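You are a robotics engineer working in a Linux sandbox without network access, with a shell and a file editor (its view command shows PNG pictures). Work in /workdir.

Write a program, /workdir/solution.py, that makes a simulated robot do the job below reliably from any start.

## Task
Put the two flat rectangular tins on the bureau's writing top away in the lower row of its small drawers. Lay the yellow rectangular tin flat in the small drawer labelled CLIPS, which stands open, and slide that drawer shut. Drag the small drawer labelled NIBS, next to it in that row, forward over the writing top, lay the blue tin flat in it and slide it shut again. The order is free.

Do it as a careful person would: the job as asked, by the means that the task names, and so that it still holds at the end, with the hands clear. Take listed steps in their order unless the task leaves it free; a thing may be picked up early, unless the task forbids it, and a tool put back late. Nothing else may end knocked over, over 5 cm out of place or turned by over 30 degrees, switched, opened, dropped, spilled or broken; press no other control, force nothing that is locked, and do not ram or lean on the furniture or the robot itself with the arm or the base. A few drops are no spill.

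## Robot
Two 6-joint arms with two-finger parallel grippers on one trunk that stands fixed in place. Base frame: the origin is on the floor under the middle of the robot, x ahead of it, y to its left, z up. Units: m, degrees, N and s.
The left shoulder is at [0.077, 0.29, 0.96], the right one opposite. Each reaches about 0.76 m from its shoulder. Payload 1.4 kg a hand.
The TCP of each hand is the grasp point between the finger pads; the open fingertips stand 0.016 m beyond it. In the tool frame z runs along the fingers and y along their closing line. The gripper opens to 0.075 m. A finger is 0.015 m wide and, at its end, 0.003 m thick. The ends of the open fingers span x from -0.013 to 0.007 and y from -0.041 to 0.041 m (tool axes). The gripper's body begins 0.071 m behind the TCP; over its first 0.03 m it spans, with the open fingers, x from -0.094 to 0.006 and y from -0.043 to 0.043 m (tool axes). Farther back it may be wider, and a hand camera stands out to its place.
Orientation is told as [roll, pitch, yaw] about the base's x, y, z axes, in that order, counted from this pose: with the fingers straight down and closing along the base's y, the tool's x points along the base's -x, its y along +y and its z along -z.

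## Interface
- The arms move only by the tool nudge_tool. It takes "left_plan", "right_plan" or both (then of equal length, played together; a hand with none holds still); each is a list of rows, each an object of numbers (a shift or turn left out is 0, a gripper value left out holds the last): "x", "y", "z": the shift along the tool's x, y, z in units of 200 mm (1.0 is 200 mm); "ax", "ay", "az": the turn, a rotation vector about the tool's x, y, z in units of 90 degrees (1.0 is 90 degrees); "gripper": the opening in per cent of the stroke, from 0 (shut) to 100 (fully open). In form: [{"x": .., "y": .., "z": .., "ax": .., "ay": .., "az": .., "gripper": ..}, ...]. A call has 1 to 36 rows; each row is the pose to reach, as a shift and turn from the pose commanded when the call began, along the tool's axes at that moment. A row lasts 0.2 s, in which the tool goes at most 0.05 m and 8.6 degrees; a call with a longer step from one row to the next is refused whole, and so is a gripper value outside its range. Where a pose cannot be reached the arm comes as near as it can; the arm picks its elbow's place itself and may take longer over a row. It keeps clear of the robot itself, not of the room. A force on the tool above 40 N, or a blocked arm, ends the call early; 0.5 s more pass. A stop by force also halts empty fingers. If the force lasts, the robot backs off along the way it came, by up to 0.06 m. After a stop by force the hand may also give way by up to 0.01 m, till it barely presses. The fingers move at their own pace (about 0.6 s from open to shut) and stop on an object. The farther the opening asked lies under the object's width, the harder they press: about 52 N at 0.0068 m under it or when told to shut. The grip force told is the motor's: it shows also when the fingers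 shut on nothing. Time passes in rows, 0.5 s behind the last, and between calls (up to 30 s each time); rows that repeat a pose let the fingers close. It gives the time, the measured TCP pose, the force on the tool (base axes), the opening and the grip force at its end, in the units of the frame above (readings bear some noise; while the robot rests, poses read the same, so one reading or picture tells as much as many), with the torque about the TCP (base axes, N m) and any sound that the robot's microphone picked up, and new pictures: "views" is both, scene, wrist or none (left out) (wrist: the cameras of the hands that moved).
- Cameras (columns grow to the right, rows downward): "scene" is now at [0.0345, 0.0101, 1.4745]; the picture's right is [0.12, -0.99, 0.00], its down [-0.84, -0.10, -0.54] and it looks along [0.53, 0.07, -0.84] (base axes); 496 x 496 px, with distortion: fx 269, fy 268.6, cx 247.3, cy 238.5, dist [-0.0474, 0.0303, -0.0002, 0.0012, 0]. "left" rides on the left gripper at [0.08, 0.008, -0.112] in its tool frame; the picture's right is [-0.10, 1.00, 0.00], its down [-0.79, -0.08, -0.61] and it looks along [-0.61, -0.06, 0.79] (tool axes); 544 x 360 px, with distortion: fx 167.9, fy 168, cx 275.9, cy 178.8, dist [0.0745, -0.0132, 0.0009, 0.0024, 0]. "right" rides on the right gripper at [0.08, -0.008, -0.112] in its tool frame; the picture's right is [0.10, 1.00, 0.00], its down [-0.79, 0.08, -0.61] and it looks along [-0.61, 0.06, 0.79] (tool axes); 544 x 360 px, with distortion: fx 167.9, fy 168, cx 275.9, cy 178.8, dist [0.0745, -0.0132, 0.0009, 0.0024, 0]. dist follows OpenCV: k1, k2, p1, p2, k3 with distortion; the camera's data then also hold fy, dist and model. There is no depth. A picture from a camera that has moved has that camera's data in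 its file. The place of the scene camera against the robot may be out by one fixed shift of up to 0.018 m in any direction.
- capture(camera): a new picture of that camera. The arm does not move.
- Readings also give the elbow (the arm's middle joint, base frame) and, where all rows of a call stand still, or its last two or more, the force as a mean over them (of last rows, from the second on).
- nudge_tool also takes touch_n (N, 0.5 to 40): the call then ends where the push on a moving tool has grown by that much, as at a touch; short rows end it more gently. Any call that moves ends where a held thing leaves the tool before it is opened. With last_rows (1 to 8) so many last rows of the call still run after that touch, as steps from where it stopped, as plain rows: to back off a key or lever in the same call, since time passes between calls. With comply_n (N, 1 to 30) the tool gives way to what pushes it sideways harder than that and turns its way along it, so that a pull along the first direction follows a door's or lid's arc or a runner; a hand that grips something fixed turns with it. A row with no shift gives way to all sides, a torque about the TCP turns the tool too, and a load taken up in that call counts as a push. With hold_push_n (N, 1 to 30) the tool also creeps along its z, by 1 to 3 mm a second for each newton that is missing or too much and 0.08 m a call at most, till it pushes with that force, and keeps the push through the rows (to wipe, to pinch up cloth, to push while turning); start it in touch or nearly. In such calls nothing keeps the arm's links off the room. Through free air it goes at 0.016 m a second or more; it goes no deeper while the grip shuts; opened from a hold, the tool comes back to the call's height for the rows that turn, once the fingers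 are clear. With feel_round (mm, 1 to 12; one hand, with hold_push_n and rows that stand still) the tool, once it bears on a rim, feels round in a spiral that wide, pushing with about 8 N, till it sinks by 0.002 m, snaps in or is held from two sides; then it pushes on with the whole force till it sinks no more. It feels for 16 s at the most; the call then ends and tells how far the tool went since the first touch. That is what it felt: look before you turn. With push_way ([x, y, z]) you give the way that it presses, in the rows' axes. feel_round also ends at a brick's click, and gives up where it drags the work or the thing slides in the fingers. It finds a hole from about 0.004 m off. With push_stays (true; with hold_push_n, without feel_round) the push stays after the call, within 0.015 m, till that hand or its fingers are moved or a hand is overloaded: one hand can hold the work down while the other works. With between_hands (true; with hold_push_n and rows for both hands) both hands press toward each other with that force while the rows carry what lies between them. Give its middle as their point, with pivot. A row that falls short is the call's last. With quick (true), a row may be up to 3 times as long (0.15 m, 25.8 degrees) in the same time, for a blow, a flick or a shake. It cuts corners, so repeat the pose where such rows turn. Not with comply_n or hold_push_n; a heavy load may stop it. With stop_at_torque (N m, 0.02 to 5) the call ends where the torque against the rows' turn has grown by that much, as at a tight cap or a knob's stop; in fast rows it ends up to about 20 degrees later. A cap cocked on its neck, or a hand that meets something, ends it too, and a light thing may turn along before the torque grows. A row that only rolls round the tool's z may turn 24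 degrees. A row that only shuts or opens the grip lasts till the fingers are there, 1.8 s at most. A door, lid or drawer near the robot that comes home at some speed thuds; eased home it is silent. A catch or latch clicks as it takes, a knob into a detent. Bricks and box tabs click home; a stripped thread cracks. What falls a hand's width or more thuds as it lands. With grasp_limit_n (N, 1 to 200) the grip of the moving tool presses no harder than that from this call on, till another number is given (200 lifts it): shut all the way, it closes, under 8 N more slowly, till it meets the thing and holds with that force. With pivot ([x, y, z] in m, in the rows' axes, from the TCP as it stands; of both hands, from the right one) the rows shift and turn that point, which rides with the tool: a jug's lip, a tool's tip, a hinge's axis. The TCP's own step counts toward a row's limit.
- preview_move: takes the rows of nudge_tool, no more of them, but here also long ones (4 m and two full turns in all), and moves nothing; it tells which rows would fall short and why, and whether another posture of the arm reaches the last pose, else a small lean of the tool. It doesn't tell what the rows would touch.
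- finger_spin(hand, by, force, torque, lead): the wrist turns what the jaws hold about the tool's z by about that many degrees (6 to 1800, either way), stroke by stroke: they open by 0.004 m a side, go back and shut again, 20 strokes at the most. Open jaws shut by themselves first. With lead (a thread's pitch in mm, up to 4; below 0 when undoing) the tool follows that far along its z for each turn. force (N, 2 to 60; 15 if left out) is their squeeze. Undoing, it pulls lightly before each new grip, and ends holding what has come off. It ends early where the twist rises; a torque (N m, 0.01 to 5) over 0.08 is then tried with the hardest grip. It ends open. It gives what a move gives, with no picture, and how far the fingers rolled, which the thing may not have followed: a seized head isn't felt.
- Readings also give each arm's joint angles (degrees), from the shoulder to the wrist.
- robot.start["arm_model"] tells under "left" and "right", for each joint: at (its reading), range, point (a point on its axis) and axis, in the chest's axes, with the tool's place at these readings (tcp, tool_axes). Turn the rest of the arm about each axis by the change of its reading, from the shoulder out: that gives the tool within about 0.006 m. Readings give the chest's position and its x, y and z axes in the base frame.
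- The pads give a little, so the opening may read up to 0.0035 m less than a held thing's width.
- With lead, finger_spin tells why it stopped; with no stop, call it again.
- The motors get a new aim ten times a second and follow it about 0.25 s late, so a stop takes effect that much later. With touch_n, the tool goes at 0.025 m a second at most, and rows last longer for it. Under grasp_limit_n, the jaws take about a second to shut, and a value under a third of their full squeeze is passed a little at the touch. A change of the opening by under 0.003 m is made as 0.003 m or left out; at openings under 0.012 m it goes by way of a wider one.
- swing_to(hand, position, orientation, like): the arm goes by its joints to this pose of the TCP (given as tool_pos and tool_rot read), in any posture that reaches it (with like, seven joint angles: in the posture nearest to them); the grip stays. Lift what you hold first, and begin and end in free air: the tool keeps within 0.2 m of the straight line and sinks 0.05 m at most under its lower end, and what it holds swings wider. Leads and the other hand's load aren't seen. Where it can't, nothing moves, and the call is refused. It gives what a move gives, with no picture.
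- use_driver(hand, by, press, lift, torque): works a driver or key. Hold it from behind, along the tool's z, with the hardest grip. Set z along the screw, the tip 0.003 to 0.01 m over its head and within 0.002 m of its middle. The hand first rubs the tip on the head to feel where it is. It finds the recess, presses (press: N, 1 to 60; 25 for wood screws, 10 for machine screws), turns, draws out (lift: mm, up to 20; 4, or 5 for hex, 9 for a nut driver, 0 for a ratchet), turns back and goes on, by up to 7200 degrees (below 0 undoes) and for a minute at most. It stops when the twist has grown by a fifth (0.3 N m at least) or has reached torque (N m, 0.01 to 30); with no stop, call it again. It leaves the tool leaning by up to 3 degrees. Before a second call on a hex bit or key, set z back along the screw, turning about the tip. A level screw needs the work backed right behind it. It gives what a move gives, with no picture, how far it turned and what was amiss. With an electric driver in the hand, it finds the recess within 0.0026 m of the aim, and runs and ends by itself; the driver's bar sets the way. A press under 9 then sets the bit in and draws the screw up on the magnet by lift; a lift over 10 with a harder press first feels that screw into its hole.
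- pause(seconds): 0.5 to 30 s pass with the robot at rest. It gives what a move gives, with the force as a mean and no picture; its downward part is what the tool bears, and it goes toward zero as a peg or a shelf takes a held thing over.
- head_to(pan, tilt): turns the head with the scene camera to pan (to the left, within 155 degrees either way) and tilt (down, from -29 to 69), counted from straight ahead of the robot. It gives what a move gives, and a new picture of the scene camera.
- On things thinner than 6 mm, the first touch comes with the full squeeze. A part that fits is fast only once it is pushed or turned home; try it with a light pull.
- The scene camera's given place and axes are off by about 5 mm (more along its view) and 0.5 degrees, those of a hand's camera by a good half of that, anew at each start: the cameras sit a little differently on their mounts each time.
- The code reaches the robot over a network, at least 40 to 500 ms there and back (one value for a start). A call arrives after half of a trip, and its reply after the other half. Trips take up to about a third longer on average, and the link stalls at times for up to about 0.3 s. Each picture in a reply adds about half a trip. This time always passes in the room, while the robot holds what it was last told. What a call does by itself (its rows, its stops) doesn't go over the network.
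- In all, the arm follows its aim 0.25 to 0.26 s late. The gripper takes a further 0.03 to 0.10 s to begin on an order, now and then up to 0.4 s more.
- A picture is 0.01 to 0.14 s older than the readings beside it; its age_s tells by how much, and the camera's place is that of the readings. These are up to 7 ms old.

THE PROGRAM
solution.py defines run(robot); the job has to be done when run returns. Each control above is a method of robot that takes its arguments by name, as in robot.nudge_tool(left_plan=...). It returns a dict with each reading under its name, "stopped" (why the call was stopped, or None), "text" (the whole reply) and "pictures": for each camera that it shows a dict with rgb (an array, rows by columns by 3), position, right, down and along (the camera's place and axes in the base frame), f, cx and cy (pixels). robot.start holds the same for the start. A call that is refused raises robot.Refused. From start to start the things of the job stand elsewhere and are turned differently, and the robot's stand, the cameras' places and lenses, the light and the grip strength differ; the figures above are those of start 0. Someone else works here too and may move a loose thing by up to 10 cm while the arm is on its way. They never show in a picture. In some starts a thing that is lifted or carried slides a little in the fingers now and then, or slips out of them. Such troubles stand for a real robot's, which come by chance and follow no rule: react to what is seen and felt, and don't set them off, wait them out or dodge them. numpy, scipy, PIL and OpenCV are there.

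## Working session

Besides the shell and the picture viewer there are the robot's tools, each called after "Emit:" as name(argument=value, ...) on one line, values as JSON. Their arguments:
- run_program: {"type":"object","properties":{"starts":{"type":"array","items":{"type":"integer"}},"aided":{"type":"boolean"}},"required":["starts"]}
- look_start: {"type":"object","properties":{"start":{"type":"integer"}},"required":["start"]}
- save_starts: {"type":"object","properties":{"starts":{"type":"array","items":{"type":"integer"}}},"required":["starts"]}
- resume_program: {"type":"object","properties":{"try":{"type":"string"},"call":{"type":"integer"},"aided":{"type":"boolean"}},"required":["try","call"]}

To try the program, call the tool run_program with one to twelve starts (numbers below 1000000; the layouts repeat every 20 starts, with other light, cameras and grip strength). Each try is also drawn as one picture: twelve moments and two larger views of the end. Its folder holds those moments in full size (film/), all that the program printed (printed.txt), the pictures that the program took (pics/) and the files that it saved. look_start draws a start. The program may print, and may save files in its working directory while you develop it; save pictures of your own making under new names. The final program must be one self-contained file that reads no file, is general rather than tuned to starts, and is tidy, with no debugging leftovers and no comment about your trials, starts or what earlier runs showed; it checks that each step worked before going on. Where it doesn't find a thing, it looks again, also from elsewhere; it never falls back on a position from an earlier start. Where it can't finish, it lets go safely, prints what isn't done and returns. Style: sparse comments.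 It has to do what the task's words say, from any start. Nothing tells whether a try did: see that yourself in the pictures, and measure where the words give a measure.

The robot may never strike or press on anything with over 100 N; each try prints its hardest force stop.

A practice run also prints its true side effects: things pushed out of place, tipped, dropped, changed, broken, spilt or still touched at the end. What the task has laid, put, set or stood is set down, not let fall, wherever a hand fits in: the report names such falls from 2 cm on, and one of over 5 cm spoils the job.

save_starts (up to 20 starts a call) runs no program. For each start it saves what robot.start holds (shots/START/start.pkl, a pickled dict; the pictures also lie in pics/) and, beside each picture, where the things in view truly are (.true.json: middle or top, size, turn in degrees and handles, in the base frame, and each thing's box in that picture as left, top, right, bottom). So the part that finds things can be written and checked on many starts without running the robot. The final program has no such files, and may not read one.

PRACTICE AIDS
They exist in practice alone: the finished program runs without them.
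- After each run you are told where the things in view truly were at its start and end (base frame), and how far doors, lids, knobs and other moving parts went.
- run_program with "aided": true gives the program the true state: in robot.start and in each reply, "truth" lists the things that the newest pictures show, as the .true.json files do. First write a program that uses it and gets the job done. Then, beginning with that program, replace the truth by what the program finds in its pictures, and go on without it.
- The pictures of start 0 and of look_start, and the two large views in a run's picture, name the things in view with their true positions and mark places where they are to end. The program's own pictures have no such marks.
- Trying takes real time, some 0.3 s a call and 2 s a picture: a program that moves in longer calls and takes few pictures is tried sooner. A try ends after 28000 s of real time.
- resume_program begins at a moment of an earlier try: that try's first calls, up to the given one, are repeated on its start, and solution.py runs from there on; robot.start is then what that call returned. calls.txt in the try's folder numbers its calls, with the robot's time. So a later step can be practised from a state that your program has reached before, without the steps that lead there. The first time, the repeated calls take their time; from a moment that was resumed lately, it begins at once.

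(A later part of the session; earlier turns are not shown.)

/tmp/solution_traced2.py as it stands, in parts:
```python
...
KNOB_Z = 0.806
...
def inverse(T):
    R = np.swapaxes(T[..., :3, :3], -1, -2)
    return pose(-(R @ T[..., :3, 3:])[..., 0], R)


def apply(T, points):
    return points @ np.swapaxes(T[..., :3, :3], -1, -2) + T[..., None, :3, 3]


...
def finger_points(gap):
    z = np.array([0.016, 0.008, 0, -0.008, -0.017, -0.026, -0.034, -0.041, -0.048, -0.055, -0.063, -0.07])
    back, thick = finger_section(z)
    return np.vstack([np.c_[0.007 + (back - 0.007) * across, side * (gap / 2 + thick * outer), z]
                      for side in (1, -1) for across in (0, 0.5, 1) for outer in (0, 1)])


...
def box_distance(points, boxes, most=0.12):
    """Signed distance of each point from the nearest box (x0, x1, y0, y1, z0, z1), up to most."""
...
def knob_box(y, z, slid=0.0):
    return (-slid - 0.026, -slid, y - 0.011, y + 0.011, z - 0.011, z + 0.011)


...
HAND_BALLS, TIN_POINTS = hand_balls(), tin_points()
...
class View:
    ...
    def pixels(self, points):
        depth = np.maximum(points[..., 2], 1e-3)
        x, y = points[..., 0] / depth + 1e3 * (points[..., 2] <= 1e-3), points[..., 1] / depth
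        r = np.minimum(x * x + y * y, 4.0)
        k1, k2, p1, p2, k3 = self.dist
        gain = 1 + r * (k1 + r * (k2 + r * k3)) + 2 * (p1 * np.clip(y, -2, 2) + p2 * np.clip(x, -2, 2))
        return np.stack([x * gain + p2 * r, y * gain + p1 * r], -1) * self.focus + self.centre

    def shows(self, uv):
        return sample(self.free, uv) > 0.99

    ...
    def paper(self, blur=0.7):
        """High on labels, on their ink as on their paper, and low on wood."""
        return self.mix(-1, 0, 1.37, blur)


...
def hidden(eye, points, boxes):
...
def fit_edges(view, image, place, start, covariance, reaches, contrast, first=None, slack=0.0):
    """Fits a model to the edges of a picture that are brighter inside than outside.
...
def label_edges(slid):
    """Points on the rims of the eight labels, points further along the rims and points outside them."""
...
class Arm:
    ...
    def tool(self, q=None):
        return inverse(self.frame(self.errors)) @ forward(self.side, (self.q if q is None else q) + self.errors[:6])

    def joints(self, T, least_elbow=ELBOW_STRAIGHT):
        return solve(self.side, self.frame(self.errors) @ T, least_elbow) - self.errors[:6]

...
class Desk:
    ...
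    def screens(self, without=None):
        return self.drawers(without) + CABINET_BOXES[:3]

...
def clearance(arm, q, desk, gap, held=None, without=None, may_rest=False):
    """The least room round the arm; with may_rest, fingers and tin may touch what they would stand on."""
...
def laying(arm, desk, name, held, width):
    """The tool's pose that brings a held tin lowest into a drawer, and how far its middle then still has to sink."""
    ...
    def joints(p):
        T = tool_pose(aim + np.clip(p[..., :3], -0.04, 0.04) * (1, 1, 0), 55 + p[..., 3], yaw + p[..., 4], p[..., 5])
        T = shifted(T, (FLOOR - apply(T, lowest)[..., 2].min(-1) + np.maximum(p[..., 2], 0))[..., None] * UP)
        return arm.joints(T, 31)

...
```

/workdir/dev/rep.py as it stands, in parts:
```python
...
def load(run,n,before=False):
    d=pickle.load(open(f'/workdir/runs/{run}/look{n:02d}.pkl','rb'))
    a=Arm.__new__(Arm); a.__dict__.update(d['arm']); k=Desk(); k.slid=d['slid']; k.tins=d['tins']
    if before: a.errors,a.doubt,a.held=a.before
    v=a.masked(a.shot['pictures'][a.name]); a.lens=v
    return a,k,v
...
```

```bash
cd /workdir; cut -c1-170 runs/034_start119/trace.txt | grep -v "fit \[\|fix " | awk '/direct yellow 16.0/{n++} n<1' | head -70; echo ......;  cut -c1-170 runs/034_start119/trace.txt | grep -v "fit \[\|fix " | awk '/FAILURE/{n++} n==1' | head -130
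```

```text
  l t5 at [ 329.2  300.8 1028.9] err [0.5 0.8 2.1] q [  0. -45. 140.  25.  90.   0.] dq [ 0.1  0.1 -0.4  0.2  0.5  0.1] --+-+- F [0.1, -0.4, 1.6] gap 0.075
  r t8 at [ 327.6 -299.6 1027.2] err [-1.1  0.4  0.4] q [ -0. -45. 140.  26.  90.   0.] dq [-0.  -0.1 -0.2  0.5 -0.1  0.1] +-+-++ F [0.7, -1.2, 0.3] gap 0.075
bureau [ 192.1 -524.2] -15.8 0
  r t15 at [ 197.4  -66.  1029. ] err [3.1 1.3 2.2] q [ 60. -45. 140.  24.  91.  -0.] dq [-0.1  0.3 -0.1 -0.8  0.5 -0. ] +++-+- F [0.7, 0.8, 1.2] gap 0.075
bureau [ 528.8 -462.5] -90.3 6
  r t23 at [-199.   -65.8  893.3] err [-0.7 -0.2  2.1] q [ 17.  32.  88.  65. 134. 104.] dq [ 0.1 -0.4  0.1  0.1 -0.1  0.2] -+-+++ F [-4.4, -1.4, -1.0] gap 0.075
  CLIPS 111.8
  look 1 at [-202.8  -68.3  897.3]
    found yellow [0.77, 0.0, 0.0, 0.0, 0.0, 0.77]
  spot yellow (array([-165.2,  157.7]), np.float64(16.7))
    found blue [0.88, 0.88, 0.0, 0.0, 0.0, 0.0]
  spot blue (array([-189.2,   59.7]), np.float64(30.0))
direct yellow inf None None False
staged inf None None False
hold [(array([-0.1,  0. ,  6.2, 14.5, 10.4]), 17.0, 'right')]
  r t31 at [-151.8   94.3  855.9] err [-1.  -0.  -0.6] q [ 11.  70.  36.  65. 152.  95.] dq [-0.   0.1 -0.3  0.3 -0.6  0.2] -+-++- F [-10.7, -2.9, -0.9] gap 0.0
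  CLIPS 111.6
  look 2 at [-152.7   90.4  853.9]
  r t34 at [-127.8   93.8  852.4] err [-0.6 -0.5 -4. ] q [  8.  66.  44.  55. 152.  89.] dq [ 0.1  0.1  0.8 -0.8 -0.1 -0.4] --+-+- F [7.3, 3.1, -0.3] gap 0.0
  r t37 at [-124.6   93.8  853. ] err [-20.8  -0.6  -3.5] q [  8.  63.  50.  49. 150.  84.] dq [ 1.9  0.6 -1.4  2.4 -1.4  0.3] --+--- F [1.2, 5.5, -1.1] gap 0.0
  r t40 at [-95.9  95.7 853.5] err [-15.4   1.4  -3. ] q [  4.  60.  57.  39. 148.  78.] dq [ 1.1 -0.3  0.1  0.6 -2.2  0. ] --+-+- F [4.6, 8.8, -0.5] gap 0.0
  r t42 at [-59.4  95.5 853.6] err [-2.3  1.2 -2.8] q [  1.  58.  60.  32. 148.  73.] dq [ 0.   0.3 -0.4  0.5 -1.1  0.2] --+-+- F [4.2, 8.5, 0.0] gap 0.0
  r t46 at [-95.2  94.6 858.8] err [-0.8  0.2  2.3] q [  5.  61.  54.  43. 151.  81.] dq [-0.  -0.6  0.5 -0.3 -0.4  0.2] ++-+++ F [-6.5, -1.9, -0.2] gap 0.0
  CLIPS 49.9
  NIBS 0.6
  look 3 at [-95.3  96.4 858.3]
hold [(array([27.7,  7.2, -2.9]), 6.7, 'right')]
direct yellow inf None None True
staged 16.0 right (1, np.float64(35.0), np.float64(-0.005)) (array([-170.,  -35.]), -30)
  r t52 at [-154.5  120.1  827. ] err [ 0.2 -2.7 -6.1] q [ -4.  58.  56.  31.  75. -15.] dq [ 0.   0.3  0.5 -0.1  0.2  0. ] --+--- F [-0.1, 0.6, -2.3] gap 0.075
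  CLIPS 50.0
  look 4 at [-157.   117.9  824.5]
  spot yellow (array([-166.3,  158.5]), np.float64(14.4))
  r t55 at [-159.9  140.8  815.7] err [0.7 2.5 4.6] q [ -4.  63.  49.  30.  76. -14.] dq [-0.1 -0.5  0.3 -0.7 -0.1  0.1] ++--++ F [-6.3, 0.4, 0.2] gap 0.075
  r t56 at [-161.6  138.8  810.9] err [-1.1  0.6 -0.2] q [ -4.  64.  48.  30.  76. -14.] dq [ 0.2  0.2 -0.4  0.2  0.2  0.1] 000000 F [-1.5, 0.0, 1.0] gap 0.075
  CLIPS 50.1
  look 5 at [-158.7  138.8  811.4]
  spot yellow (array([-165.3,  157.3]), np.float64(16.1))
  r t59 at [-164.6  151.2  796.9] err [-1.6  2.   3.8] q [ -3.  69.  43.  31.  76. -14.] dq [ 0.1 -0.7  0.8 -0.9 -0.1  0. ] ++-+-+ F [-9.8, -0.2, 0.8] gap 0.075
  r t60 at [-163.7  147.8  792.5] err [-0.8 -1.5 -0.6] q [ -3.  70.  41.  33.  76. -14.] dq [ 0.   0.5 -1.1  1.3 -0.1  0.1] 000000 F [-6.6, 0.6, 0.7] gap 0.075
  CLIPS 50.1
  look 6 at [-164.1  148.2  793. ]
  spot yellow (array([-164.8,  159.1]), np.float64(16.4))
  gripped 0.0592
  r t65 at [-164.6  148.8  817.4] err [-0.4  0.1  2.9] q [ -3.  69.  37.  38.  76. -14.] dq [ 0.  -0.  -0.6  0.6  0.   0.2] 0--+00 F [7.6, -0.2, -0.6] gap 0.0592
  held [-3.8  1.2  5.7 -0.6] 0.82 0.88 0.92
  CLIPS 50.2
  look 7 at [-164.4  147.7  815.9]
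  r t71 at [-175.6  -44.1  811.8] err [-1.3 -1.7 -3.4] q [  4.  26. 115.   6. 105.  31.] dq [ 0.   0.5 -0.3  0.7 -0.4  0.2] +-+-++ F [4.5, 0.3, -1.6] gap 0.0592
  held [-2.6  0.9  4.6 -1.6] 0.82 0.88 0.93
  CLIPS 49.8
  look 8 at [-176.5  -43.9  812.3]
  r t73 at [-173.8  -42.8  792.7] err [ 0.4 -0.5  1.4] q [  4.  29. 117.   1. 106.  31.] dq [-0.1 -0.1 -0.3  0.8 -0.2 -0.1] -++-+- F [0.0, 0.6, 2.2] gap 0.0592
  r t77 at [-188.6  -66.1  830.7] err [-0.4  0.5 -0.7] q [  7.  20. 120.   7. 107.  34.] dq [ 0.1  0.1  0.3 -0.6  0.2  0.1] +-++++ F [4.2, -0.8, -2.0] gap 0.075
  CLIPS 49.5
  look 9 at [-188.7  -66.5  830.3]
  spot yellow (array([-170.1,  -32.1]), np.float64(-32.0))
hold [(array([27.2,  7.8, -2.8]), 6.8, 'right')]
......
FAILURE the yellow tin went wrong too often
  r t594 at [-187.1  -40.5  937.3] err [ 0.1 -0.2 -2.9] q [-0. 30. 74. 69. 98. 97.] dq [ 0.1  0.4 -0.   0.   0.3 -0.1] --++-- F [5.7, 0.5, 1.1] gap 0.075
  CLIPS 97.8
  look 81 at [-188.5  -38.9  937.3]
  spot yellow (array([-170. ,  -31.8]), np.float64(-31.4))
    found blue [0.94, 0.94, 0.0, 0.0]
  spot blue (array([-189.4,   58. ]), np.float64(27.8))
hold [(array([-8.7,  7.5, -8.2]), 2.0, 'right')]
direct blue 1.1 right (0, np.float64(40.0), np.float64(0.013)) False
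  r t599 at [-57.   -3.9 831.2] err [-0.1 -1.5  0.4] q [ -2.  48.  77.  46. 138.  79.] dq [-0.  -0.3  0.4  0.  -0.1 -0. ] -++-+- F [-2.4, 0.7, 1.7] gap 0.042
  CLIPS 97.7
  look 82 at [-58.6  -4.2 831.6]
  r t602 at [-41.2  -1.8 818.2] err [ 0.  -0.3 -0.3] q [ -4.  49.  79.  40. 138.  76.] dq [ 0.  -0.3  0.7 -0.9  0.1 -0.3] -++-0- F [1.9, 0.1, 1.5] gap 0.042
  look 83 at [-41.4  -2.2 817.8]
  r t604 at [-25.    0.9 809.8] err [0.5 1.5 3.6] q [ -6.  50.  80.  36. 138.  73.] dq [ 0.  -0.4 -0.1  0.   0.2  0.2] -++--- F [0.6, 1.3, 2.4] gap 0.042
  r t606 at [-25.3  -1.4 804.7] err [ 0.2 -0.9 -1.4] q [ -6.  50.  81.  35. 138.  73.] dq [-0.1 -0.3  0.9 -1.1 -0.2 -0.5] 000000 F [1.3, 0.9, 1.7] gap 0.042
  knob 0.0215
  r t609 at [-30.2  -1.5 804.9] err [16.2 -1.  -1.3] q [ -6.  50.  79.  38. 139.  76.] dq [-1.9 -0.2  1.1 -2.6  0.3 -1. ] ++-+++ F [-4.7, -7.0, -2.2] gap 0.0215
  r t612 at [-61.1  -2.6 804.7] err [ 6.2 -2.  -1.4] q [ -1.  52.  77.  45. 140.  83.] dq [-0.2  0.6 -0.   0.4  1.9  2. ] ++-+-+ F [-5.8, -7.8, -2.6] gap 0.0213
  r t614 at [-84.7  -2.6 804.9] err [ 3.5 -2.  -1.2] q [  1.  53.  74.  50. 140.  86.] dq [-0.1  0.7 -0.6  1.1  0.9  0.8] ++-+-+ F [0.1, -5.2, -2.6] gap 0.0211
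  r t617 at [-109.7   -3.7  805.3] err [-0.6 -3.2 -0.9] q [  4.  54.  72.  54. 139.  89.] dq [ 0.1 -0.   0.4  0.4  0.1 -0.2] ++-+-+ F [-2.3, -7.3, -3.3] gap 0.0211
  r t619 at [-131.3   -4.2  805.4] err [-1.3 -3.7 -0.7] q [  7.  55.  70.  58. 138.  93.] dq [ 0.1 -0.3  0.6  0.1 -0.4 -0.8] ++-+-+ F [-7.0, -8.1, -3.6] gap 0.0211
  STOP stopped in row 2 (right hand): the force on the tool changed by as much as was asked; the commanded pose now lies on the row's line, as far along as t
  resync
  synced [-0.2 -0.4 -0.2]
  r t620 at [-129.6   -3.8  804.7] err [0. 0. 0.] q [  7.  56.  69.  58. 138.  93.] dq [0. 0. 0. 0. 0. 0.] 000000 F [2.9, 1.0, 0.0] gap 0.0211
  r t626 at [-157.2   -1.3  830.1] err [-0.1  0.9  2.4] q [ 10.  56.  63.  68. 138.  99.] dq [ 0.  -0.1 -0.3  0.3  0.1 -0. ] ++-+-+ F [-5.5, -1.7, -0.1] gap 0.0421
  CLIPS 97.8
  look 84 at [-153.8    1.   830.4]
  r t630 at [-126.3   31.   907.3] err [-0.7  1.1 -3.4] q [  7.  53.  52.  66. 143.  67.] dq [ 0.   0.5 -0.3 -0.1 -0.2  0.2] ----+- F [3.5, 1.7, -0.6] gap 0.075
  CLIPS 97.9
  NIBS 101.7
  look 85 at [-128.7   29.2  905.8]
hold [(array([-12.9,   3.1, -10. ]), 5.2, 'right')]
direct blue 1.1 right (0, np.float64(40.0), np.float64(0.013)) False
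  r t634 at [-159.7   -2.   827.2] err [-0.9 -0.7 -0.9] q [ 11.  63.  53.  78. 141. 101.] dq [ 0.1  0.   0.1  0.  -0.2  0.1] +++-++ F [-1.8, -2.1, 1.0] gap 0.042
  CLIPS 98.0
  look 86 at [-157.4    0.1  828.1]
  r t637 at [-143.3   -2.3  813.2] err [-1.1 -1.4 -3.8] q [ 10.  62.  58.  72. 141.  98.] dq [ 0.1  0.4  0.1  0.  -0.2  0.4] --+-+- F [7.3, 2.2, -1.2] gap 0.042
  r t638 at [-141.7   -2.3  813.4] err [ 0.6 -1.4 -3.6] q [  9.  62.  58.  72. 141.  98.] dq [-0.1  0.3  0.3 -0.2 -0.2  0. ] 000000 F [-0.8, 0.8, -2.0] gap 0.042
  CLIPS 98.0
  look 87 at [-144.6   -2.2  812.8]
  r t641 at [-126.5   -1.6  802.3] err [-0.9 -1.  -3.5] q [  7.  61.  61.  66. 141.  94.] dq [-0.   0.5 -0.3  0.2 -0.5  0. ] --+-+- F [5.8, 2.4, -1.3] gap 0.042
  r t642 at [-124.3   -0.9  804.5] err [ 1.4 -0.3 -1.3] q [  7.  61.  62.  66. 142.  94.] dq [-0.1  0.1  0.2 -0.4  0.2 -0.4] 000000 F [6.6, 1.6, -1.7] gap 0.042
  knob 0.0211
  r t645 at [-127.    -2.3  803.7] err [ 3.  -1.7 -2.1] q [  7.  61.  61.  67. 142.  95.] dq [-0.3  0.3  0.1  0.1  0.3 -0.3] ++-+-+ F [-7.5, -5.1, -0.2] gap 0.0211
  r t650 at [-139.9   -2.2  803.9] err [0. 0. 0.] q [  9.  65.  54.  75. 143. 100.] dq [0. 0. 0. 0. 0. 0.] 000000 F [-5.7, -8.0, -0.6] gap 0.0211
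  r t655 at [-165.8    0.5  825.6] err [-0.8  1.7  0.3] q [ 12.  64.  51.  80. 141. 102.] dq [ 0.1  0.2 -0.5  0.   0.2  0.1] +--+-+ F [5.0, 1.4, -1.1] gap 0.0421
  CLIPS 98.0
  look 88 at [-163.2    0.7  825.7]
  r t659 at [-177.2   59.4  909. ] err [ 0.4 -0.6 -1.7] q [  6.  37.  77.  39. 122.  84.] dq [-0.   0.2  0.   0.1  0.  -0.2] --+--- F [3.7, 0.8, -0.5] gap 0.075
  CLIPS 97.4
  NIBS 112.4
  look 89 at [-179.5   57.2  907.9]
direct blue 1.1 right (0, np.float64(40.0), np.float64(0.013)) False
  r t662 at [-212.9   46.   836.1] err [-1.  -0.1  3.4] q [ 12.  51.  66.  47. 125.  72.] dq [ 0.1 -0.4  0.   0.2  0.1 -0.2] ++-++- F [-8.6, -2.8, 0.2] gap 0.066
  look 90 at [-210.4   47.2  837.1]
  spot blue (array([-188.7,   58.3]), np.float64(25.4))
  r t664 at [-195.7   57.5  815.3] err [-0.7  2.4  4.6] q [ 10.  55.  65.  43. 125.  70.] dq [ 0.1 -0.2 -0.4  0.1  0.3 -0. ] -+---- F [-4.0, -0.2, 0.8] gap 0.066
  r t666 at [-194.8   58.2  813.7] err [0.1 3.2 2.9] q [  9.  55.  65.  43. 124.  70.] dq [-0.1 -0.2 -0.3 -0.4 -0.  -0.2] 000000 F [0.0, 1.4, 2.0] gap 0.066
  r t667 at [-194.5   54.8  809.2] err [ 0.4 -0.2 -1.6] q [  9.  55.  65.  43. 124.  70.] dq [-0.1  0.1  0.1 -0.2 -0.3 -0.2] 000000 F [0.0, 0.3, 0.9] gap 0.066
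  look 91 at [-196.4   54.6  809.3]
  spot blue (array([-188.2,   58.3]), np.float64(27.2))
  r t670 at [-181.3   62.   794.6] err [-0.3  0.1  1.8] q [  8.  57.  65.  40. 124.  68.] dq [ 0.  -0.1 -0.3  0.4  0.  -0.1] -+0--- F [-5.3, -0.3, 0.8] gap 0.066
  look 92 at [-181.6   62.   794.7]
  spot blue (array([-188.8,   59.6]), np.float64(28.9))
  gripped 0.043
  r t674 at [-181.2   60.7  811.4] err [ 0.4 -1.4 -5.3] q [  8.  56.  63.  44. 124.  68.] dq [-0.   0.7 -0.2  0.1 -0.  -0. ] 0--+00 F [1.4, 0.4, -1.7] gap 0.043
  held [  3.9   0.1  10.2 -12.1] 0.89 0.86 0.96
  look 93 at [-181.3   60.5  809.7]
laying [-37.4  -3.3 815.1] 1.1
  r t680 at [-66.6  -3.8 901.9] err [-1.3  0.4 -4.5] q [  0.  48.  63.  69. 143.  95.] dq [ 0.1  1.1 -1.   0.9 -0.3  0.3] --+--- F [6.0, 2.2, -0.9] gap 0.043
  held [ 0.4 -0.2  1.7 -2.7] 0.89 0.95 0.96
  CLIPS 97.7
  NIBS 112.2
  look 94 at [-67.8  -3.4 901.3]
  r t682 at [-65.7  -4.6 904.8] err [-0.5 -0.4 -1.6] q [  0.  47.  64.  68. 143.  94.] dq [-0.1 -0.   0.2 -0.1 -0.4  0.1] 000000 F [4.9, 1.4, 0.1] gap 0.043
  r t684 at [-60.7  -2.8 896.9] err [-1.4 -1.  -2.8] q [ -0.  47.  65.  66. 144.  93.] dq [ 0.  -0.   0.5 -0.3 -0.5 -0.1] -++-+- F [-6.3, -0.6, -0.3] gap 0.043
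  held [-0.3 -0.   3.6 -3.3] 0.89 0.9 0.93
  CLIPS 97.7
  look 95 at [-60.9  -2.5 898. ]
  r t689 at [-39.   -2.4 816.7] err [-1.6  0.9  1.6] q [ -8.  49.  75.  47. 129.  82.] dq [ 0.3 -0.1 -0.2  0.2  0.1 -0. ] -++--- F [-2.3, 0.9, 1.0] gap 0.043
release [-1.6  0.9  1.6] [-46.   -2.5 803.7]
  r t694 at [-60.6  -2.8 896.7] err [-1.3 -1.  -3.1] q [ -0.  48.  65.  66. 144.  93.] dq [ 0.1  0.1  0.4 -0.2 -0.3  0. ] +--+++ F [0.4, -2.2, -1.8] gap 0.0531
  r t696 at [-66.1  -4.3 905.4] err [-0.8 -0.1 -1. ] q [  0.  47.  63.  69. 144.  94.] dq [ 0.1  0.4 -0.5  0.6 -0.   0.3] +--+-+ F [-6.8, -1.2, -1.8] gap 0.0531
  r t703 at [-207.   -70.8  967.5] err [-1.  -0.4  2.3] q [  8.  30.  68.  71.  90. -23.] dq [ 0.2 -0.3 -0.1  0.1  0.1  0.3] ++-+++ F [-3.2, -0.9, -1.7] gap 0.075
  CLIPS 97.3
  NIBS 112.2
  look 96 at [-202.8  -70.7  967.6]
  inside True
hold [(array([ -0.1,  -0. ,   5.9,  10.6, -71.3]), 15.9, 'right')]
  r t708 at [-150.2  -53.9  831.5] err [-0.8  0.8  1.1] q [ 16.  56.  75.  59. 151.  36.] dq [-0.  -0.5  0.2 -0.4 -0.4 -0.2] +++-++ F [-1.6, -1.9, 2.2] gap 0.0
  look 97 at [-151.2  -53.4  831.2]
  r t710 at [-128.2  -55.7  826.5] err [-0.5 -1.  -3.9] q [ 13.  54.  81.  51. 151.  29.] dq [-0.   0.3  0.2 -0.4 -0.5 -0.3] --+-+- F [4.1, 3.2, -2.4] gap 0.0
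  r t713 at [-120.9  -54.4  827.8] err [-14.8   0.3  -2.6] q [ 12.  52.  85.  45. 151.  24.] dq [ 1.8  0.6 -1.1  1.9 -1.2  1. ] --+-+- F [2.3, 8.2, -1.8] gap 0.0
  r t716 at [-85.8 -54.3 828. ] err [-1.4  0.3 -2.4] q [  8.  48.  91.  32. 151.  16.] dq [ 0.  -0.6  1.1 -1.7 -0.9 -0.3] --+-+- F [1.1, 6.8, -1.7] gap 0.0
  r t718 at [-62.7 -54.  828.3] err [-0.   0.7 -2.1] q [  5.  47.  94.  26. 151.  10.] dq [-0.1  0.3 -0.4  0.3 -0.5  0.5] --+-+- F [3.8, 6.5, -2.5] gap 0.0
  r t721 at [-41.7 -54.1 828.5] err [-0.7  0.6 -1.9] q [  2.  46.  98.  17. 151.   2.] dq [ 0.1  0.1  0.5 -1.1 -0.1 -0.4] --+--- F [3.7, 6.9, -4.3] gap 0.0
  r t723 at [-20.8 -54.  829.1] err [-1.4  0.7 -1.3] q [ -1.  45. 100.  11. 150.  -3.] dq [ 0.1  0.3 -0.6  0.9 -0.1  1.1] --+--- F [4.5, 7.6, -2.8] gap 0.0
  STOP stopped in row 22 (right hand): the force on the tool changed by as much as was asked; the commanded pose now lies on the row's line, as far along as 
  resync
  synced [ 0.5  1.6 -0.1]
  r t728 at [-13.3 -54.8 824.7] err [0. 0. 0.] q [ -2.  44. 102.   7. 148.  -9.] dq [0. 0. 0. 0. 0. 0.] 000000 F [0.5, 1.1, 0.1] gap 0.0
  r t734 at [-50.6 -53.9 831.6] err [-0.2  0.8  1.2] q [  3.  46.  96.  21. 151.   5.] dq [-0.1 -0.4  0.1 -0.1 -0.6 -0. ] ++-+++ F [-3.4, -2.5, 0.9] gap 0.0
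  look 98 at [-50.5 -55.9 830.3]
  r t738 at [-104.1    6.2 1002.7] err [-0.4  0.3  0.8] q [  5.  36.  60.  69. 142.  82.] dq [ 0.1 -0.  -0.1 -0.1  0.  -0.2] +--+-+ F [1.4, -1.2, -1.5] gap 0.075
  NIBS 0.3
  look 99 at [-103.5    7.6 1002.9]
  r t742 at [-187.   -19.3  862.7] err [ 0.2  0.9 -1.7] q [-2. 33. 88. 48. 94. 97.] dq [ 0.   0.6 -0.5  0.3  0.1  0. ] --+--+ F [5.4, -0.2, 1.1] gap 0.075
  CLIPS 97.6
  look 100 at [-189.   -18.9  863.3]
    found yellow [0.0, 0.0, 0.88, 0.89, 0.0, 0.0]
  spot yellow (array([-133.2,    6.5]), np.float64(-31.2))
hold [(array([25.5, 11.3, -4.3]), 6.8, 'right')]
direct yellow 16.7 right (2, np.float64(10.0), np.float64(0.013)) False
  r t748 at [-152.2  136.4  832. ] err [-0.7  0.9  3.3] q [  7.  64.  51.  38. 139.  98.] dq [ 0.1 -0.4  0.2 -0.1 -0.   0.4] ++--++ F [-7.8, -2.3, -0.2] gap 0.042
  look 101 at [-149.5  136.   832. ]
  r t751 at [-136.5  143.1  821.2] err [-0.   0.5  3.7] q [  6.  66.  51.  35. 138.  96.] dq [-0.  -0.6  0.4 -0.2 -0.1 -0. ] -+---- F [-8.1, -0.6, 0.7] gap 0.042
  look 102 at [-139.1  142.7  821.3]
  r t754 at [-121.6  150.2  810. ] err [-0.   0.6  3.8] q [  4.  68.  49.  33. 137.  93.] dq [-0.  -0.3 -0.3  0.5 -0.   0.1] -+---- F [-6.7, -0.6, 1.1] gap 0.042
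  r t755 at [-120.8  152.5  811. ] err [0.7 2.9 4.8] q [  4.  68.  49.  32. 137.  93.] dq [-0.1 -0.3 -0.1 -0.5 -0.1  0. ] 000000 F [0.1, 0.1, 2.7] gap 0.042
  r t756 at [-121.   149.4  803.9] err [ 0.5 -0.2 -2.3] q [  4.  68.  50.  31. 137.  93.] dq [-0.1 -0.1  0.9 -1.1 -0.  -0.5] 000000 F [-5.3, -0.4, 1.3] gap 0.042
  knob 0.0211
  r t760 at [-124.7  150.1  803.8] err [ 5.3  0.6 -2.4] q [  4.  69.  48.  33. 138.  94.] dq [-0.5  0.1  0.5 -1.2 -0.  -0.9] ++-+++ F [-7.7, -2.6, -0.1] gap 0.0211
  STOP stopped in row 3 (right hand): the force on the tool changed by as much as was asked; the commanded pose now lies on the row's line, as far along as t
  resync
  synced [-0.6 -0.4 -0.7]
  r t761 at [-123.4  150.3  803.7] err [0. 0. 0.] q [  4.  69.  48.  33. 138.  93.] dq [0. 0. 0. 0. 0. 0.] 000000 F [13.2, 3.1, 1.5] gap 0.0211
  r t767 at [-149.5  137.2  822.6] err [ 0.2 -0.  -3.3] q [  7.  65.  51.  37. 139.  97.] dq [-0.1  0.3 -0.  -0.3 -0.2 -0.2] +-++++ F [7.6, 0.6, -0.5] gap 0.0421
  look 103 at [-148.   137.7  822.4]
```

```bash
cd /workdir/dev; cat > up.py <<'E'
from rep import *
import glob
def opening(view,camera,index,screens):
    image=view.paper(); edges=label_edges((0,0)).reshape(3,8,-1,3)[:,index]
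    seen=view.shows(view.pixels(apply(inverse(camera),edges[0])))&~hidden(camera[:3,3],edges[0],screens)
    if seen.mean()<.6: return None
    p,doubt,agree=fit_edges(view,image,lambda p:apply(inverse(camera),edges[:,seen]-p),np.zeros(3),np.diag([.006,.0007,.0007])**2,(6,4,3,2),6,slack=.0007)
    return round(p[0]*1000,1) if agree.mean()>.7 and doubt[0,0]<.0015**2 else None
if __name__=='__main__':
  run=sys.argv[1]
  for n in range(int(sys.argv[2]),int(sys.argv[3])+1):
    a,d,v=load(run,n); print(n,[opening(v,a.tool()@a.mount,i,d.screens()) for i in (4,5,6)],end=' | ')
E
python3 up.py 034_start119 78 103; python3 rep.py 034_start119 2 83 94 95 99
```

```text
78 [None, None, np.float64(0.1)] | 79 [None, None, None] | 80 [None, None, np.float64(0.0)] | 81 [None, None, None] | 82 [None, None, np.float64(-0.1)] | 83 [None, None, np.float64(-0.1)] | 84 [None, None, np.float64(0.6)] | 85 [None, None, None] | 86 [None, None, np.float64(0.4)] | 87 [None, None, np.float64(0.4)] | 88 [None, None, np.float64(0.5)] | 89 [None, None, np.float64(-0.0)] | 90 [None, None, None] | 91 [None, None, None] | 92 [None, None, None] | 93 [None, None, None] | 94 [np.float64(0.1), None, np.float64(0.2)] | 95 [np.float64(0.1), None, np.float64(0.1)] | 96 [np.float64(0.1), None, None] | 97 [None, None, None] | 98 [None, np.float64(4.3), None] | 99 [np.float64(0.0), None, np.float64(0.2)] | 100 [None, None, None] | 101 [None, None, np.float64(0.1)] | 102 [None, None, np.float64(0.1)] | 103 [None, None, np.float64(0.1)] | 
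```

View /tmp/m.png

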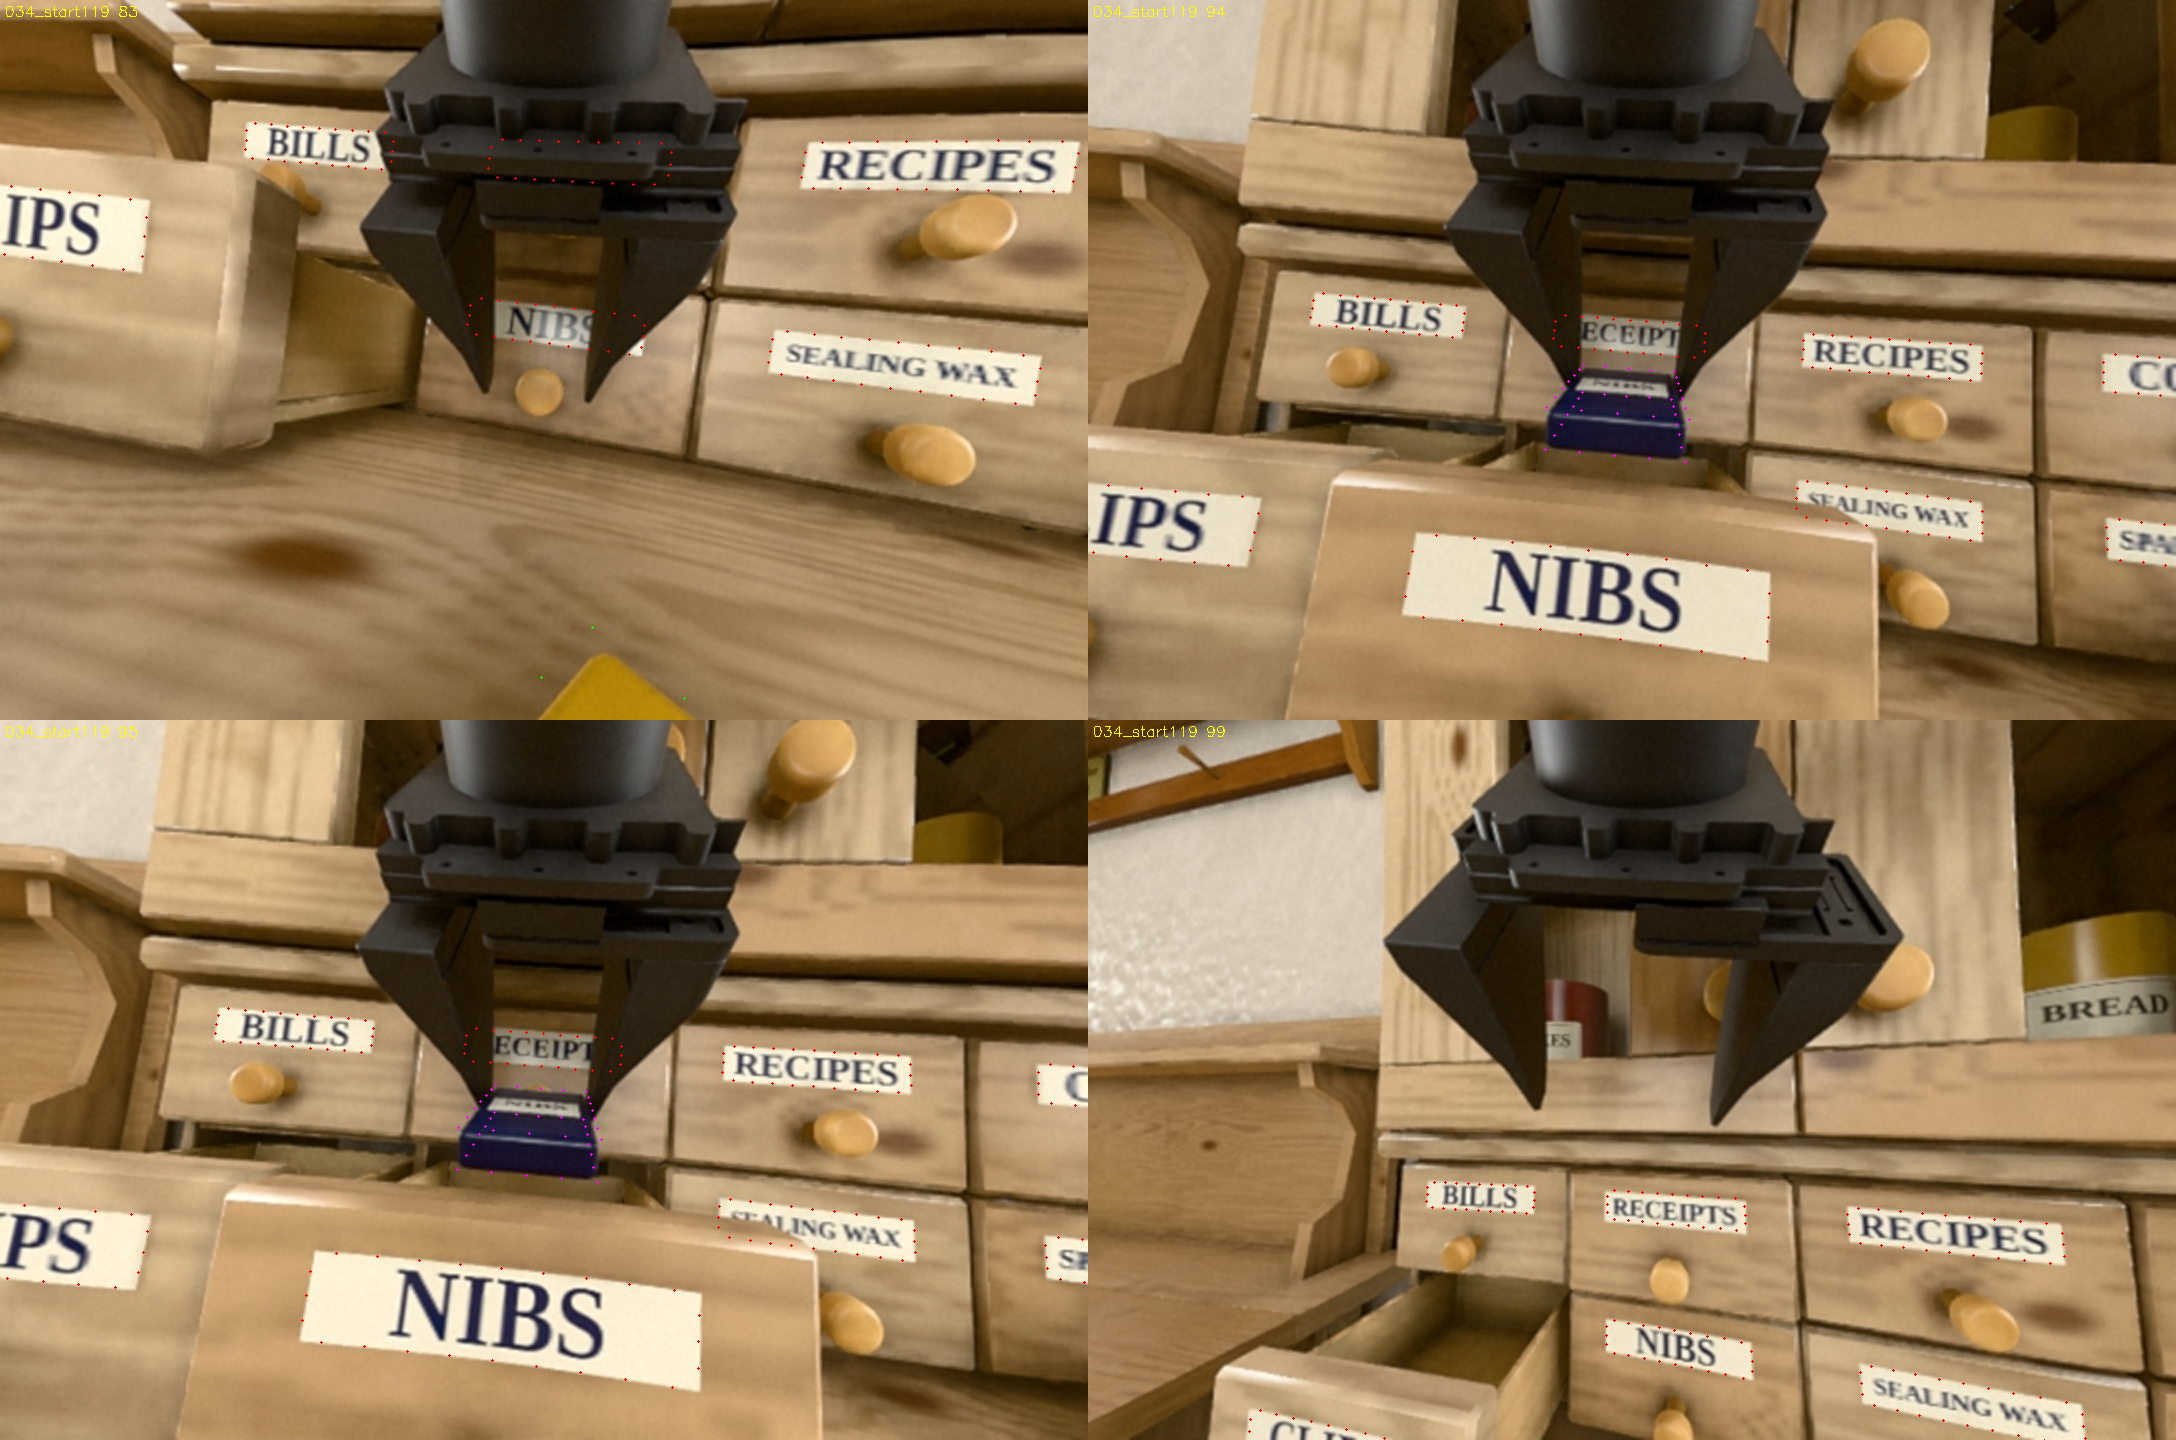

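```bash
cd /workdir; awk '$2>675 && $2<712' runs/034_start119/calls.txt | tr '\n' '|'; cat > solution.py <<'E'
def run(robot):
    r = robot.capture(camera="right")
E
```

```text
372 680.2 s nudge_tool|373 680.4 s capture|374 682.2 s nudge_tool|375 684.2 s nudge_tool|376 684.4 s capture|377 688.6 s nudge_tool|378 689.6 s nudge_tool|379 693.5 s nudge_tool|380 695.5 s nudge_tool|381 702.6 s nudge_tool|382 702.7 s capture|383 707.6 s nudge_tool|384 707.7 s capture|385 710.4 s nudge_tool|
```

Emit:
resume_program(try="034_start119", call=378)

```text
start 119: the program ran to its end; ended at 690 s after 1 calls; force stops 0; side effects: pigeon receipts is still touched; picture: runs/035_start119/film.png
truly, at the start (base frame, m): paper clip tin middle [0.694, -0.299, 0.782], turned -165.0 degrees; pigeon clips top [0.686, -0.44, 0.794], turned -90.0 degrees; clips drawer middle [0.686, -0.408, 0.812], slid to 0.112 (shut 0.0, open 0.112); nibs drawer middle [0.536, -0.52, 0.812], slid to 0.0 (shut 0.0, open 0.112); nib tin middle [0.594, -0.275, 0.782], turned -153.0 degrees; beeswax tin middle [0.27, -0.396, 0.787], turned 180.0 degrees; polishing block middle [0.332, -0.266, 0.792], turned -170.0 degrees; coins drawer middle [0.236, -0.52, 0.897], slid to 0.0 (shut 0.0, open 0.112); spare keys drawer middle [0.236, -0.52, 0.812], slid to 0.0 (shut 0.0, open 0.112); recipes drawer middle [0.386, -0.52, 0.897], slid to 0.0 (shut 0.0, open 0.112); sealing wax drawer middle [0.386, -0.52, 0.812], slid to 0.0 (shut 0.0, open 0.112); jams tin middle [0.392, -0.551, 1.051], turned 178.0 degrees; receipts drawer middle [0.536, -0.52, 0.897], slid to 0.0 (shut 0.0, open 0.112); right cookbook cupboard door middle [0.308, -0.454, 1.287], turned to 0.0 degrees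 (shut 0.0, open 100.0); top bureau drawer middle [0.46, -0.357, 0.648], slid to 0.0 (shut 0.0, open 0.304); soups tin middle [0.528, -0.55, 1.051], turned -175.0 degrees
truly, at the end (base frame, m): paper clip tin middle [0.504, -0.294, 0.782], turned 149.0 degrees; clips drawer middle [0.686, -0.422, 0.812], slid to 0.0977 (shut 0.0, open 0.112); nibs drawer middle [0.536, -0.408, 0.812], slid to 0.112 (shut 0.0, open 0.112); pigeon nibs top [0.536, -0.441, 0.794], turned -90.0 degrees; receipts drawer middle [0.536, -0.515, 0.897], slid to 0.0055 (shut 0.0, open 0.112); sealing wax drawer middle [0.386, -0.52, 0.812], slid to 0.0 (shut 0.0, open 0.112); recipes drawer middle [0.386, -0.52, 0.897], slid to 0.0 (shut 0.0, open 0.112); top bureau drawer middle [0.46, -0.357, 0.648], slid to 0.0 (shut 0.0, open 0.304); bills drawer middle [0.686, -0.52, 0.897], slid to 0.0 (shut 0.0, open 0.112); polishing block middle [0.332, -0.266, 0.792], turned -170.0 degrees; beeswax tin middle [0.27, -0.396, 0.787], turned 180.0 degrees; cakes tin middle [0.654, -0.553, 1.051], turned 176.0 degrees; jams tin middle [0.392, -0.551, 1.051], turned 178.0 degrees; spare keys drawer middle [0.236, -0.52, 0.812], slid to 0.0 (shut 0.0, open 0.112); coins drawer middle [0.236, -0.52, 0.897], slid to 0.0 (shut 0.0, open 0.112); middle bureau drawer middle [0.46, -0.354, 0.454], slid to 0.0 (shut 0.0, open 0.304)
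truly, parts that move: clips drawer slides from 0 (shut) to 112 (open) mm: 112 at the start, 49.6 to 112 on the way, 97.7 at the end; nibs drawer slides from 0 (shut) to 112 (open) mm: 0 at the start, 0 to 112 on the way, 112 at the end; coins drawer slides from 0 (shut) to 112 (open) mm: 0 at the start, 0 to 0 on the way, 0 at the end; spare keys drawer slides from 0 (shut) to 112 (open) mm: 0 at the start, 0 to 0 on the way, 0 at the end; recipes drawer slides from 0 (shut) to 112 (open) mm: 0 at the start, 0 to 0 on the way, 0 at the end; sealing wax drawer slides from 0 (shut) to 112 (open) mm: 0 at the start, 0 to 0 on the way, 0 at the end; receipts drawer slides from 0 (shut) to 112 (open) mm: 0 at the start, 0 to 5.6 on the way, 5.5 at the end; right cookbook cupboard door turns from 0 (shut) to 100 (open) degrees: 0 at the start, 0 to 0 on the way, 0 at the end
```

Emit:
resume_program(try="034_start119", call=380)

```text
start 119: the program ran to its end; ended at 696 s after 1 calls; force stops 0; side effects: none; picture: runs/036_start119/film.png
truly, at the start (base frame, m): paper clip tin middle [0.694, -0.299, 0.782], turned -165.0 degrees; pigeon clips top [0.686, -0.44, 0.794], turned -90.0 degrees; clips drawer middle [0.686, -0.408, 0.812], slid to 0.112 (shut 0.0, open 0.112); nibs drawer middle [0.536, -0.52, 0.812], slid to 0.0 (shut 0.0, open 0.112); nib tin middle [0.594, -0.275, 0.782], turned -153.0 degrees; beeswax tin middle [0.27, -0.396, 0.787], turned 180.0 degrees; polishing block middle [0.332, -0.266, 0.792], turned -170.0 degrees; coins drawer middle [0.236, -0.52, 0.897], slid to 0.0 (shut 0.0, open 0.112); spare keys drawer middle [0.236, -0.52, 0.812], slid to 0.0 (shut 0.0, open 0.112); recipes drawer middle [0.386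, -0.52, 0.897], slid to 0.0 (shut 0.0, open 0.112); sealing wax drawer middle [0.386, -0.52, 0.812], slid to 0.0 (shut 0.0, open 0.112); jams tin middle [0.392, -0.551, 1.051], turned 178.0 degrees; receipts drawer middle [0.536, -0.52, 0.897], slid to 0.0 (shut 0.0, open 0.112); right cookbook cupboard door middle [0.308, -0.454, 1.287], turned to 0.0 degrees (shut 0.0, open 100.0); top bureau drawer middle [0.46, -0.357, 0.648], slid to 0.0 (shut 0.0, open 0.304); soups tin middle [0.528, -0.55, 1.051], turned -175.0 degrees
truly, at the end (base frame, m): paper clip tin middle [0.504, -0.294, 0.782], turned 149.0 degrees; clips drawer middle [0.686, -0.422, 0.812], slid to 0.0977 (shut 0.0, open 0.112); nibs drawer middle [0.536, -0.408, 0.812], slid to 0.112 (shut 0.0, open 0.112); receipts drawer middle [0.536, -0.515, 0.897], slid to 0.0055 (shut 0.0, open 0.112); recipes drawer middle [0.386, -0.52, 0.897], slid to 0.0 (shut 0.0, open 0.112); bills drawer middle [0.686, -0.52, 0.897], slid to 0.0 (shut 0.0, open 0.112); sealing wax drawer middle [0.386, -0.52, 0.812], slid to 0.0 (shut 0.0, open 0.112); cakes tin middle [0.654, -0.553, 1.051], turned 176.0 degrees; jams tin middle [0.392, -0.551, 1.051], turned 178.0 degrees; polishing block middle [0.332, -0.266, 0.792], turned -170.0 degrees; top bureau drawer middle [0.46, -0.357, 0.648], slid to 0.0 (shut 0.0, open 0.304); beeswax tin middle [0.27, -0.396, 0.787], turned 180.0 degrees; coins drawer middle [0.236, -0.52, 0.897], slid to 0.0 (shut 0.0, open 0.112); spare keys drawer middle [0.236, -0.52, 0.812], slid to 0.0 (shut 0.0, open 0.112); bread tin middle [0.266, -0.552, 1.051], turned 167.0 degrees; left cookbook cupboard door middle [0.612, -0.454, 1.287], turned to 0.0 degrees (shut 0.0, open 100.0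)
truly, parts that move: clips drawer slides from 0 (shut) to 112 (open) mm: 112 at the start, 97.7 to 112 on the way, 97.7 at the end; nibs drawer slides from 0 (shut) to 112 (open) mm: 0 at the start, 0 to 112 on the way, 112 at the end; coins drawer slides from 0 (shut) to 112 (open) mm: 0 at the start, 0 to 0 on the way, 0 at the end; spare keys drawer slides from 0 (shut) to 112 (open) mm: 0 at the start, 0 to 0 on the way, 0 at the end; recipes drawer slides from 0 (shut) to 112 (open) mm: 0 at the start, 0 to 0 on the way, 0 at the end; sealing wax drawer slides from 0 (shut) to 112 (open) mm: 0 at the start, 0 to 0 on the way, 0 at the end; receipts drawer slides from 0 (shut) to 112 (open) mm: 0 at the start, 0 to 5.5 on the way, 5.5 at the end; right cookbook cupboard door turns from 0 (shut) to 100 (open) degrees: 0 at the start, 0 to 0 on the way, 0 at the end
```

```bash
cd /workdir/dev; ls ../runs/035_start119/pics; cat > t2.py <<'E'
from rep import *
import json
a,d,v=load('034_start119',95)
q=np.array([-8,49,75,47,129,82.])
goal,sink=laying(a,d,'NIBS',load('034_start119',93)[0].held,a.width); q=a.joints(goal); print(q,goal[:3,3]*1000,goal[:3,2]*100,goal[:3,1]*100)
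for s in np.linspace(0,1,11):
    Q=a.q+(q-a.q)*s; T=a.tool(Q); kb=[knob_box(0,KNOB_Z+.085)]
    print(round(s,1),T[:3,3]*1000,'all %.1f'%(1000*clearance(a,Q,d,a.width+.01,a.held,may_rest=True)),'knob: fing %.1f body %.1f tin %.1f'%(1000*box_distance(apply(T,finger_points(.053)),kb).min(),1000*(box_distance(apply(T,HAND_BALLS[0]),kb)-HAND_BALLS[1]).min(),1000*box_distance(apply(T@a.held,TIN_POINTS),kb).min()), 'knob in tool',apply(inverse(T),np.array([[-.02,0,.891]]))[0]*1000)
E
python3 t2.py; python3 - <<'E'
import cv2,glob
f=sorted(glob.glob('/workdir/runs/035_start119/pics/*right.png'))[-1]
im=cv2.imread(f)[::-1,::-1]; cv2.imwrite('/tmp/m.png',cv2.resize(im,None,fx=2.5,fy=2.5,interpolation=cv2.INTER_CUBIC))
E
```

```text
429_right.json
429_right.png
[ -7.9  49.2  75.1  46.6 128.5  82.3] [-37.4  -3.3 815.1] [ 67.   -0.  -74.2] [ -0. 100.  -0.]
0.0 [-60.9  -2.5 898. ] all 4.7 knob: fing 22.4 body 90.0 tin 7.5 knob in tool [-16.2   2.5  38.2]
0.1 [-58.3  -2.5 889. ] all 4.9 knob: fing 20.3 body 83.6 tin 6.5 knob in tool [-23.2   2.6  30.6]
0.2 [-55.8  -2.5 880.2] all 3.3 knob: fing 18.9 body 75.4 tin 6.5 knob in tool [-29.7   2.6  22.7]
0.3 [-53.3  -2.6 871.5] all 5.2 knob: fing 19.0 body 67.6 tin 10.0 knob in tool [-35.7   2.6  14.7]
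0.4 [-50.9  -2.6 862.9] all 7.2 knob: fing 18.6 body 59.4 tin 18.4 knob in tool [-41.3   2.6   6.4]
0.5 [-48.6  -2.7 854.6] all 7.1 knob: fing 17.9 body 50.5 tin 27.3 knob in tool [-46.3   2.6  -1.9]
0.6 [-46.3  -2.8 846.3] all 3.1 knob: fing 16.6 body 41.9 tin 36.2 knob in tool [-50.8   2.6 -10.4]
0.7 [-44.   -2.9 838.3] all 2.8 knob: fing 15.0 body 33.5 tin 44.9 knob in tool [-54.8   2.6 -18.9]
0.8 [-41.7  -3.  830.4] all 4.2 knob: fing 13.0 body 25.7 tin 53.4 knob in tool [-58.3   2.7 -27.5]
0.9 [-39.5  -3.2 822.6] all 2.9 knob: fing 12.5 body 18.4 tin 61.7 knob in tool [-61.3   3.  -36.1]
1.0 [-37.4  -3.3 815.1] all 4.5 knob: fing 12.2 body 10.2 tin 69.8 knob in tool [-63.8   3.3 -44.7]
```

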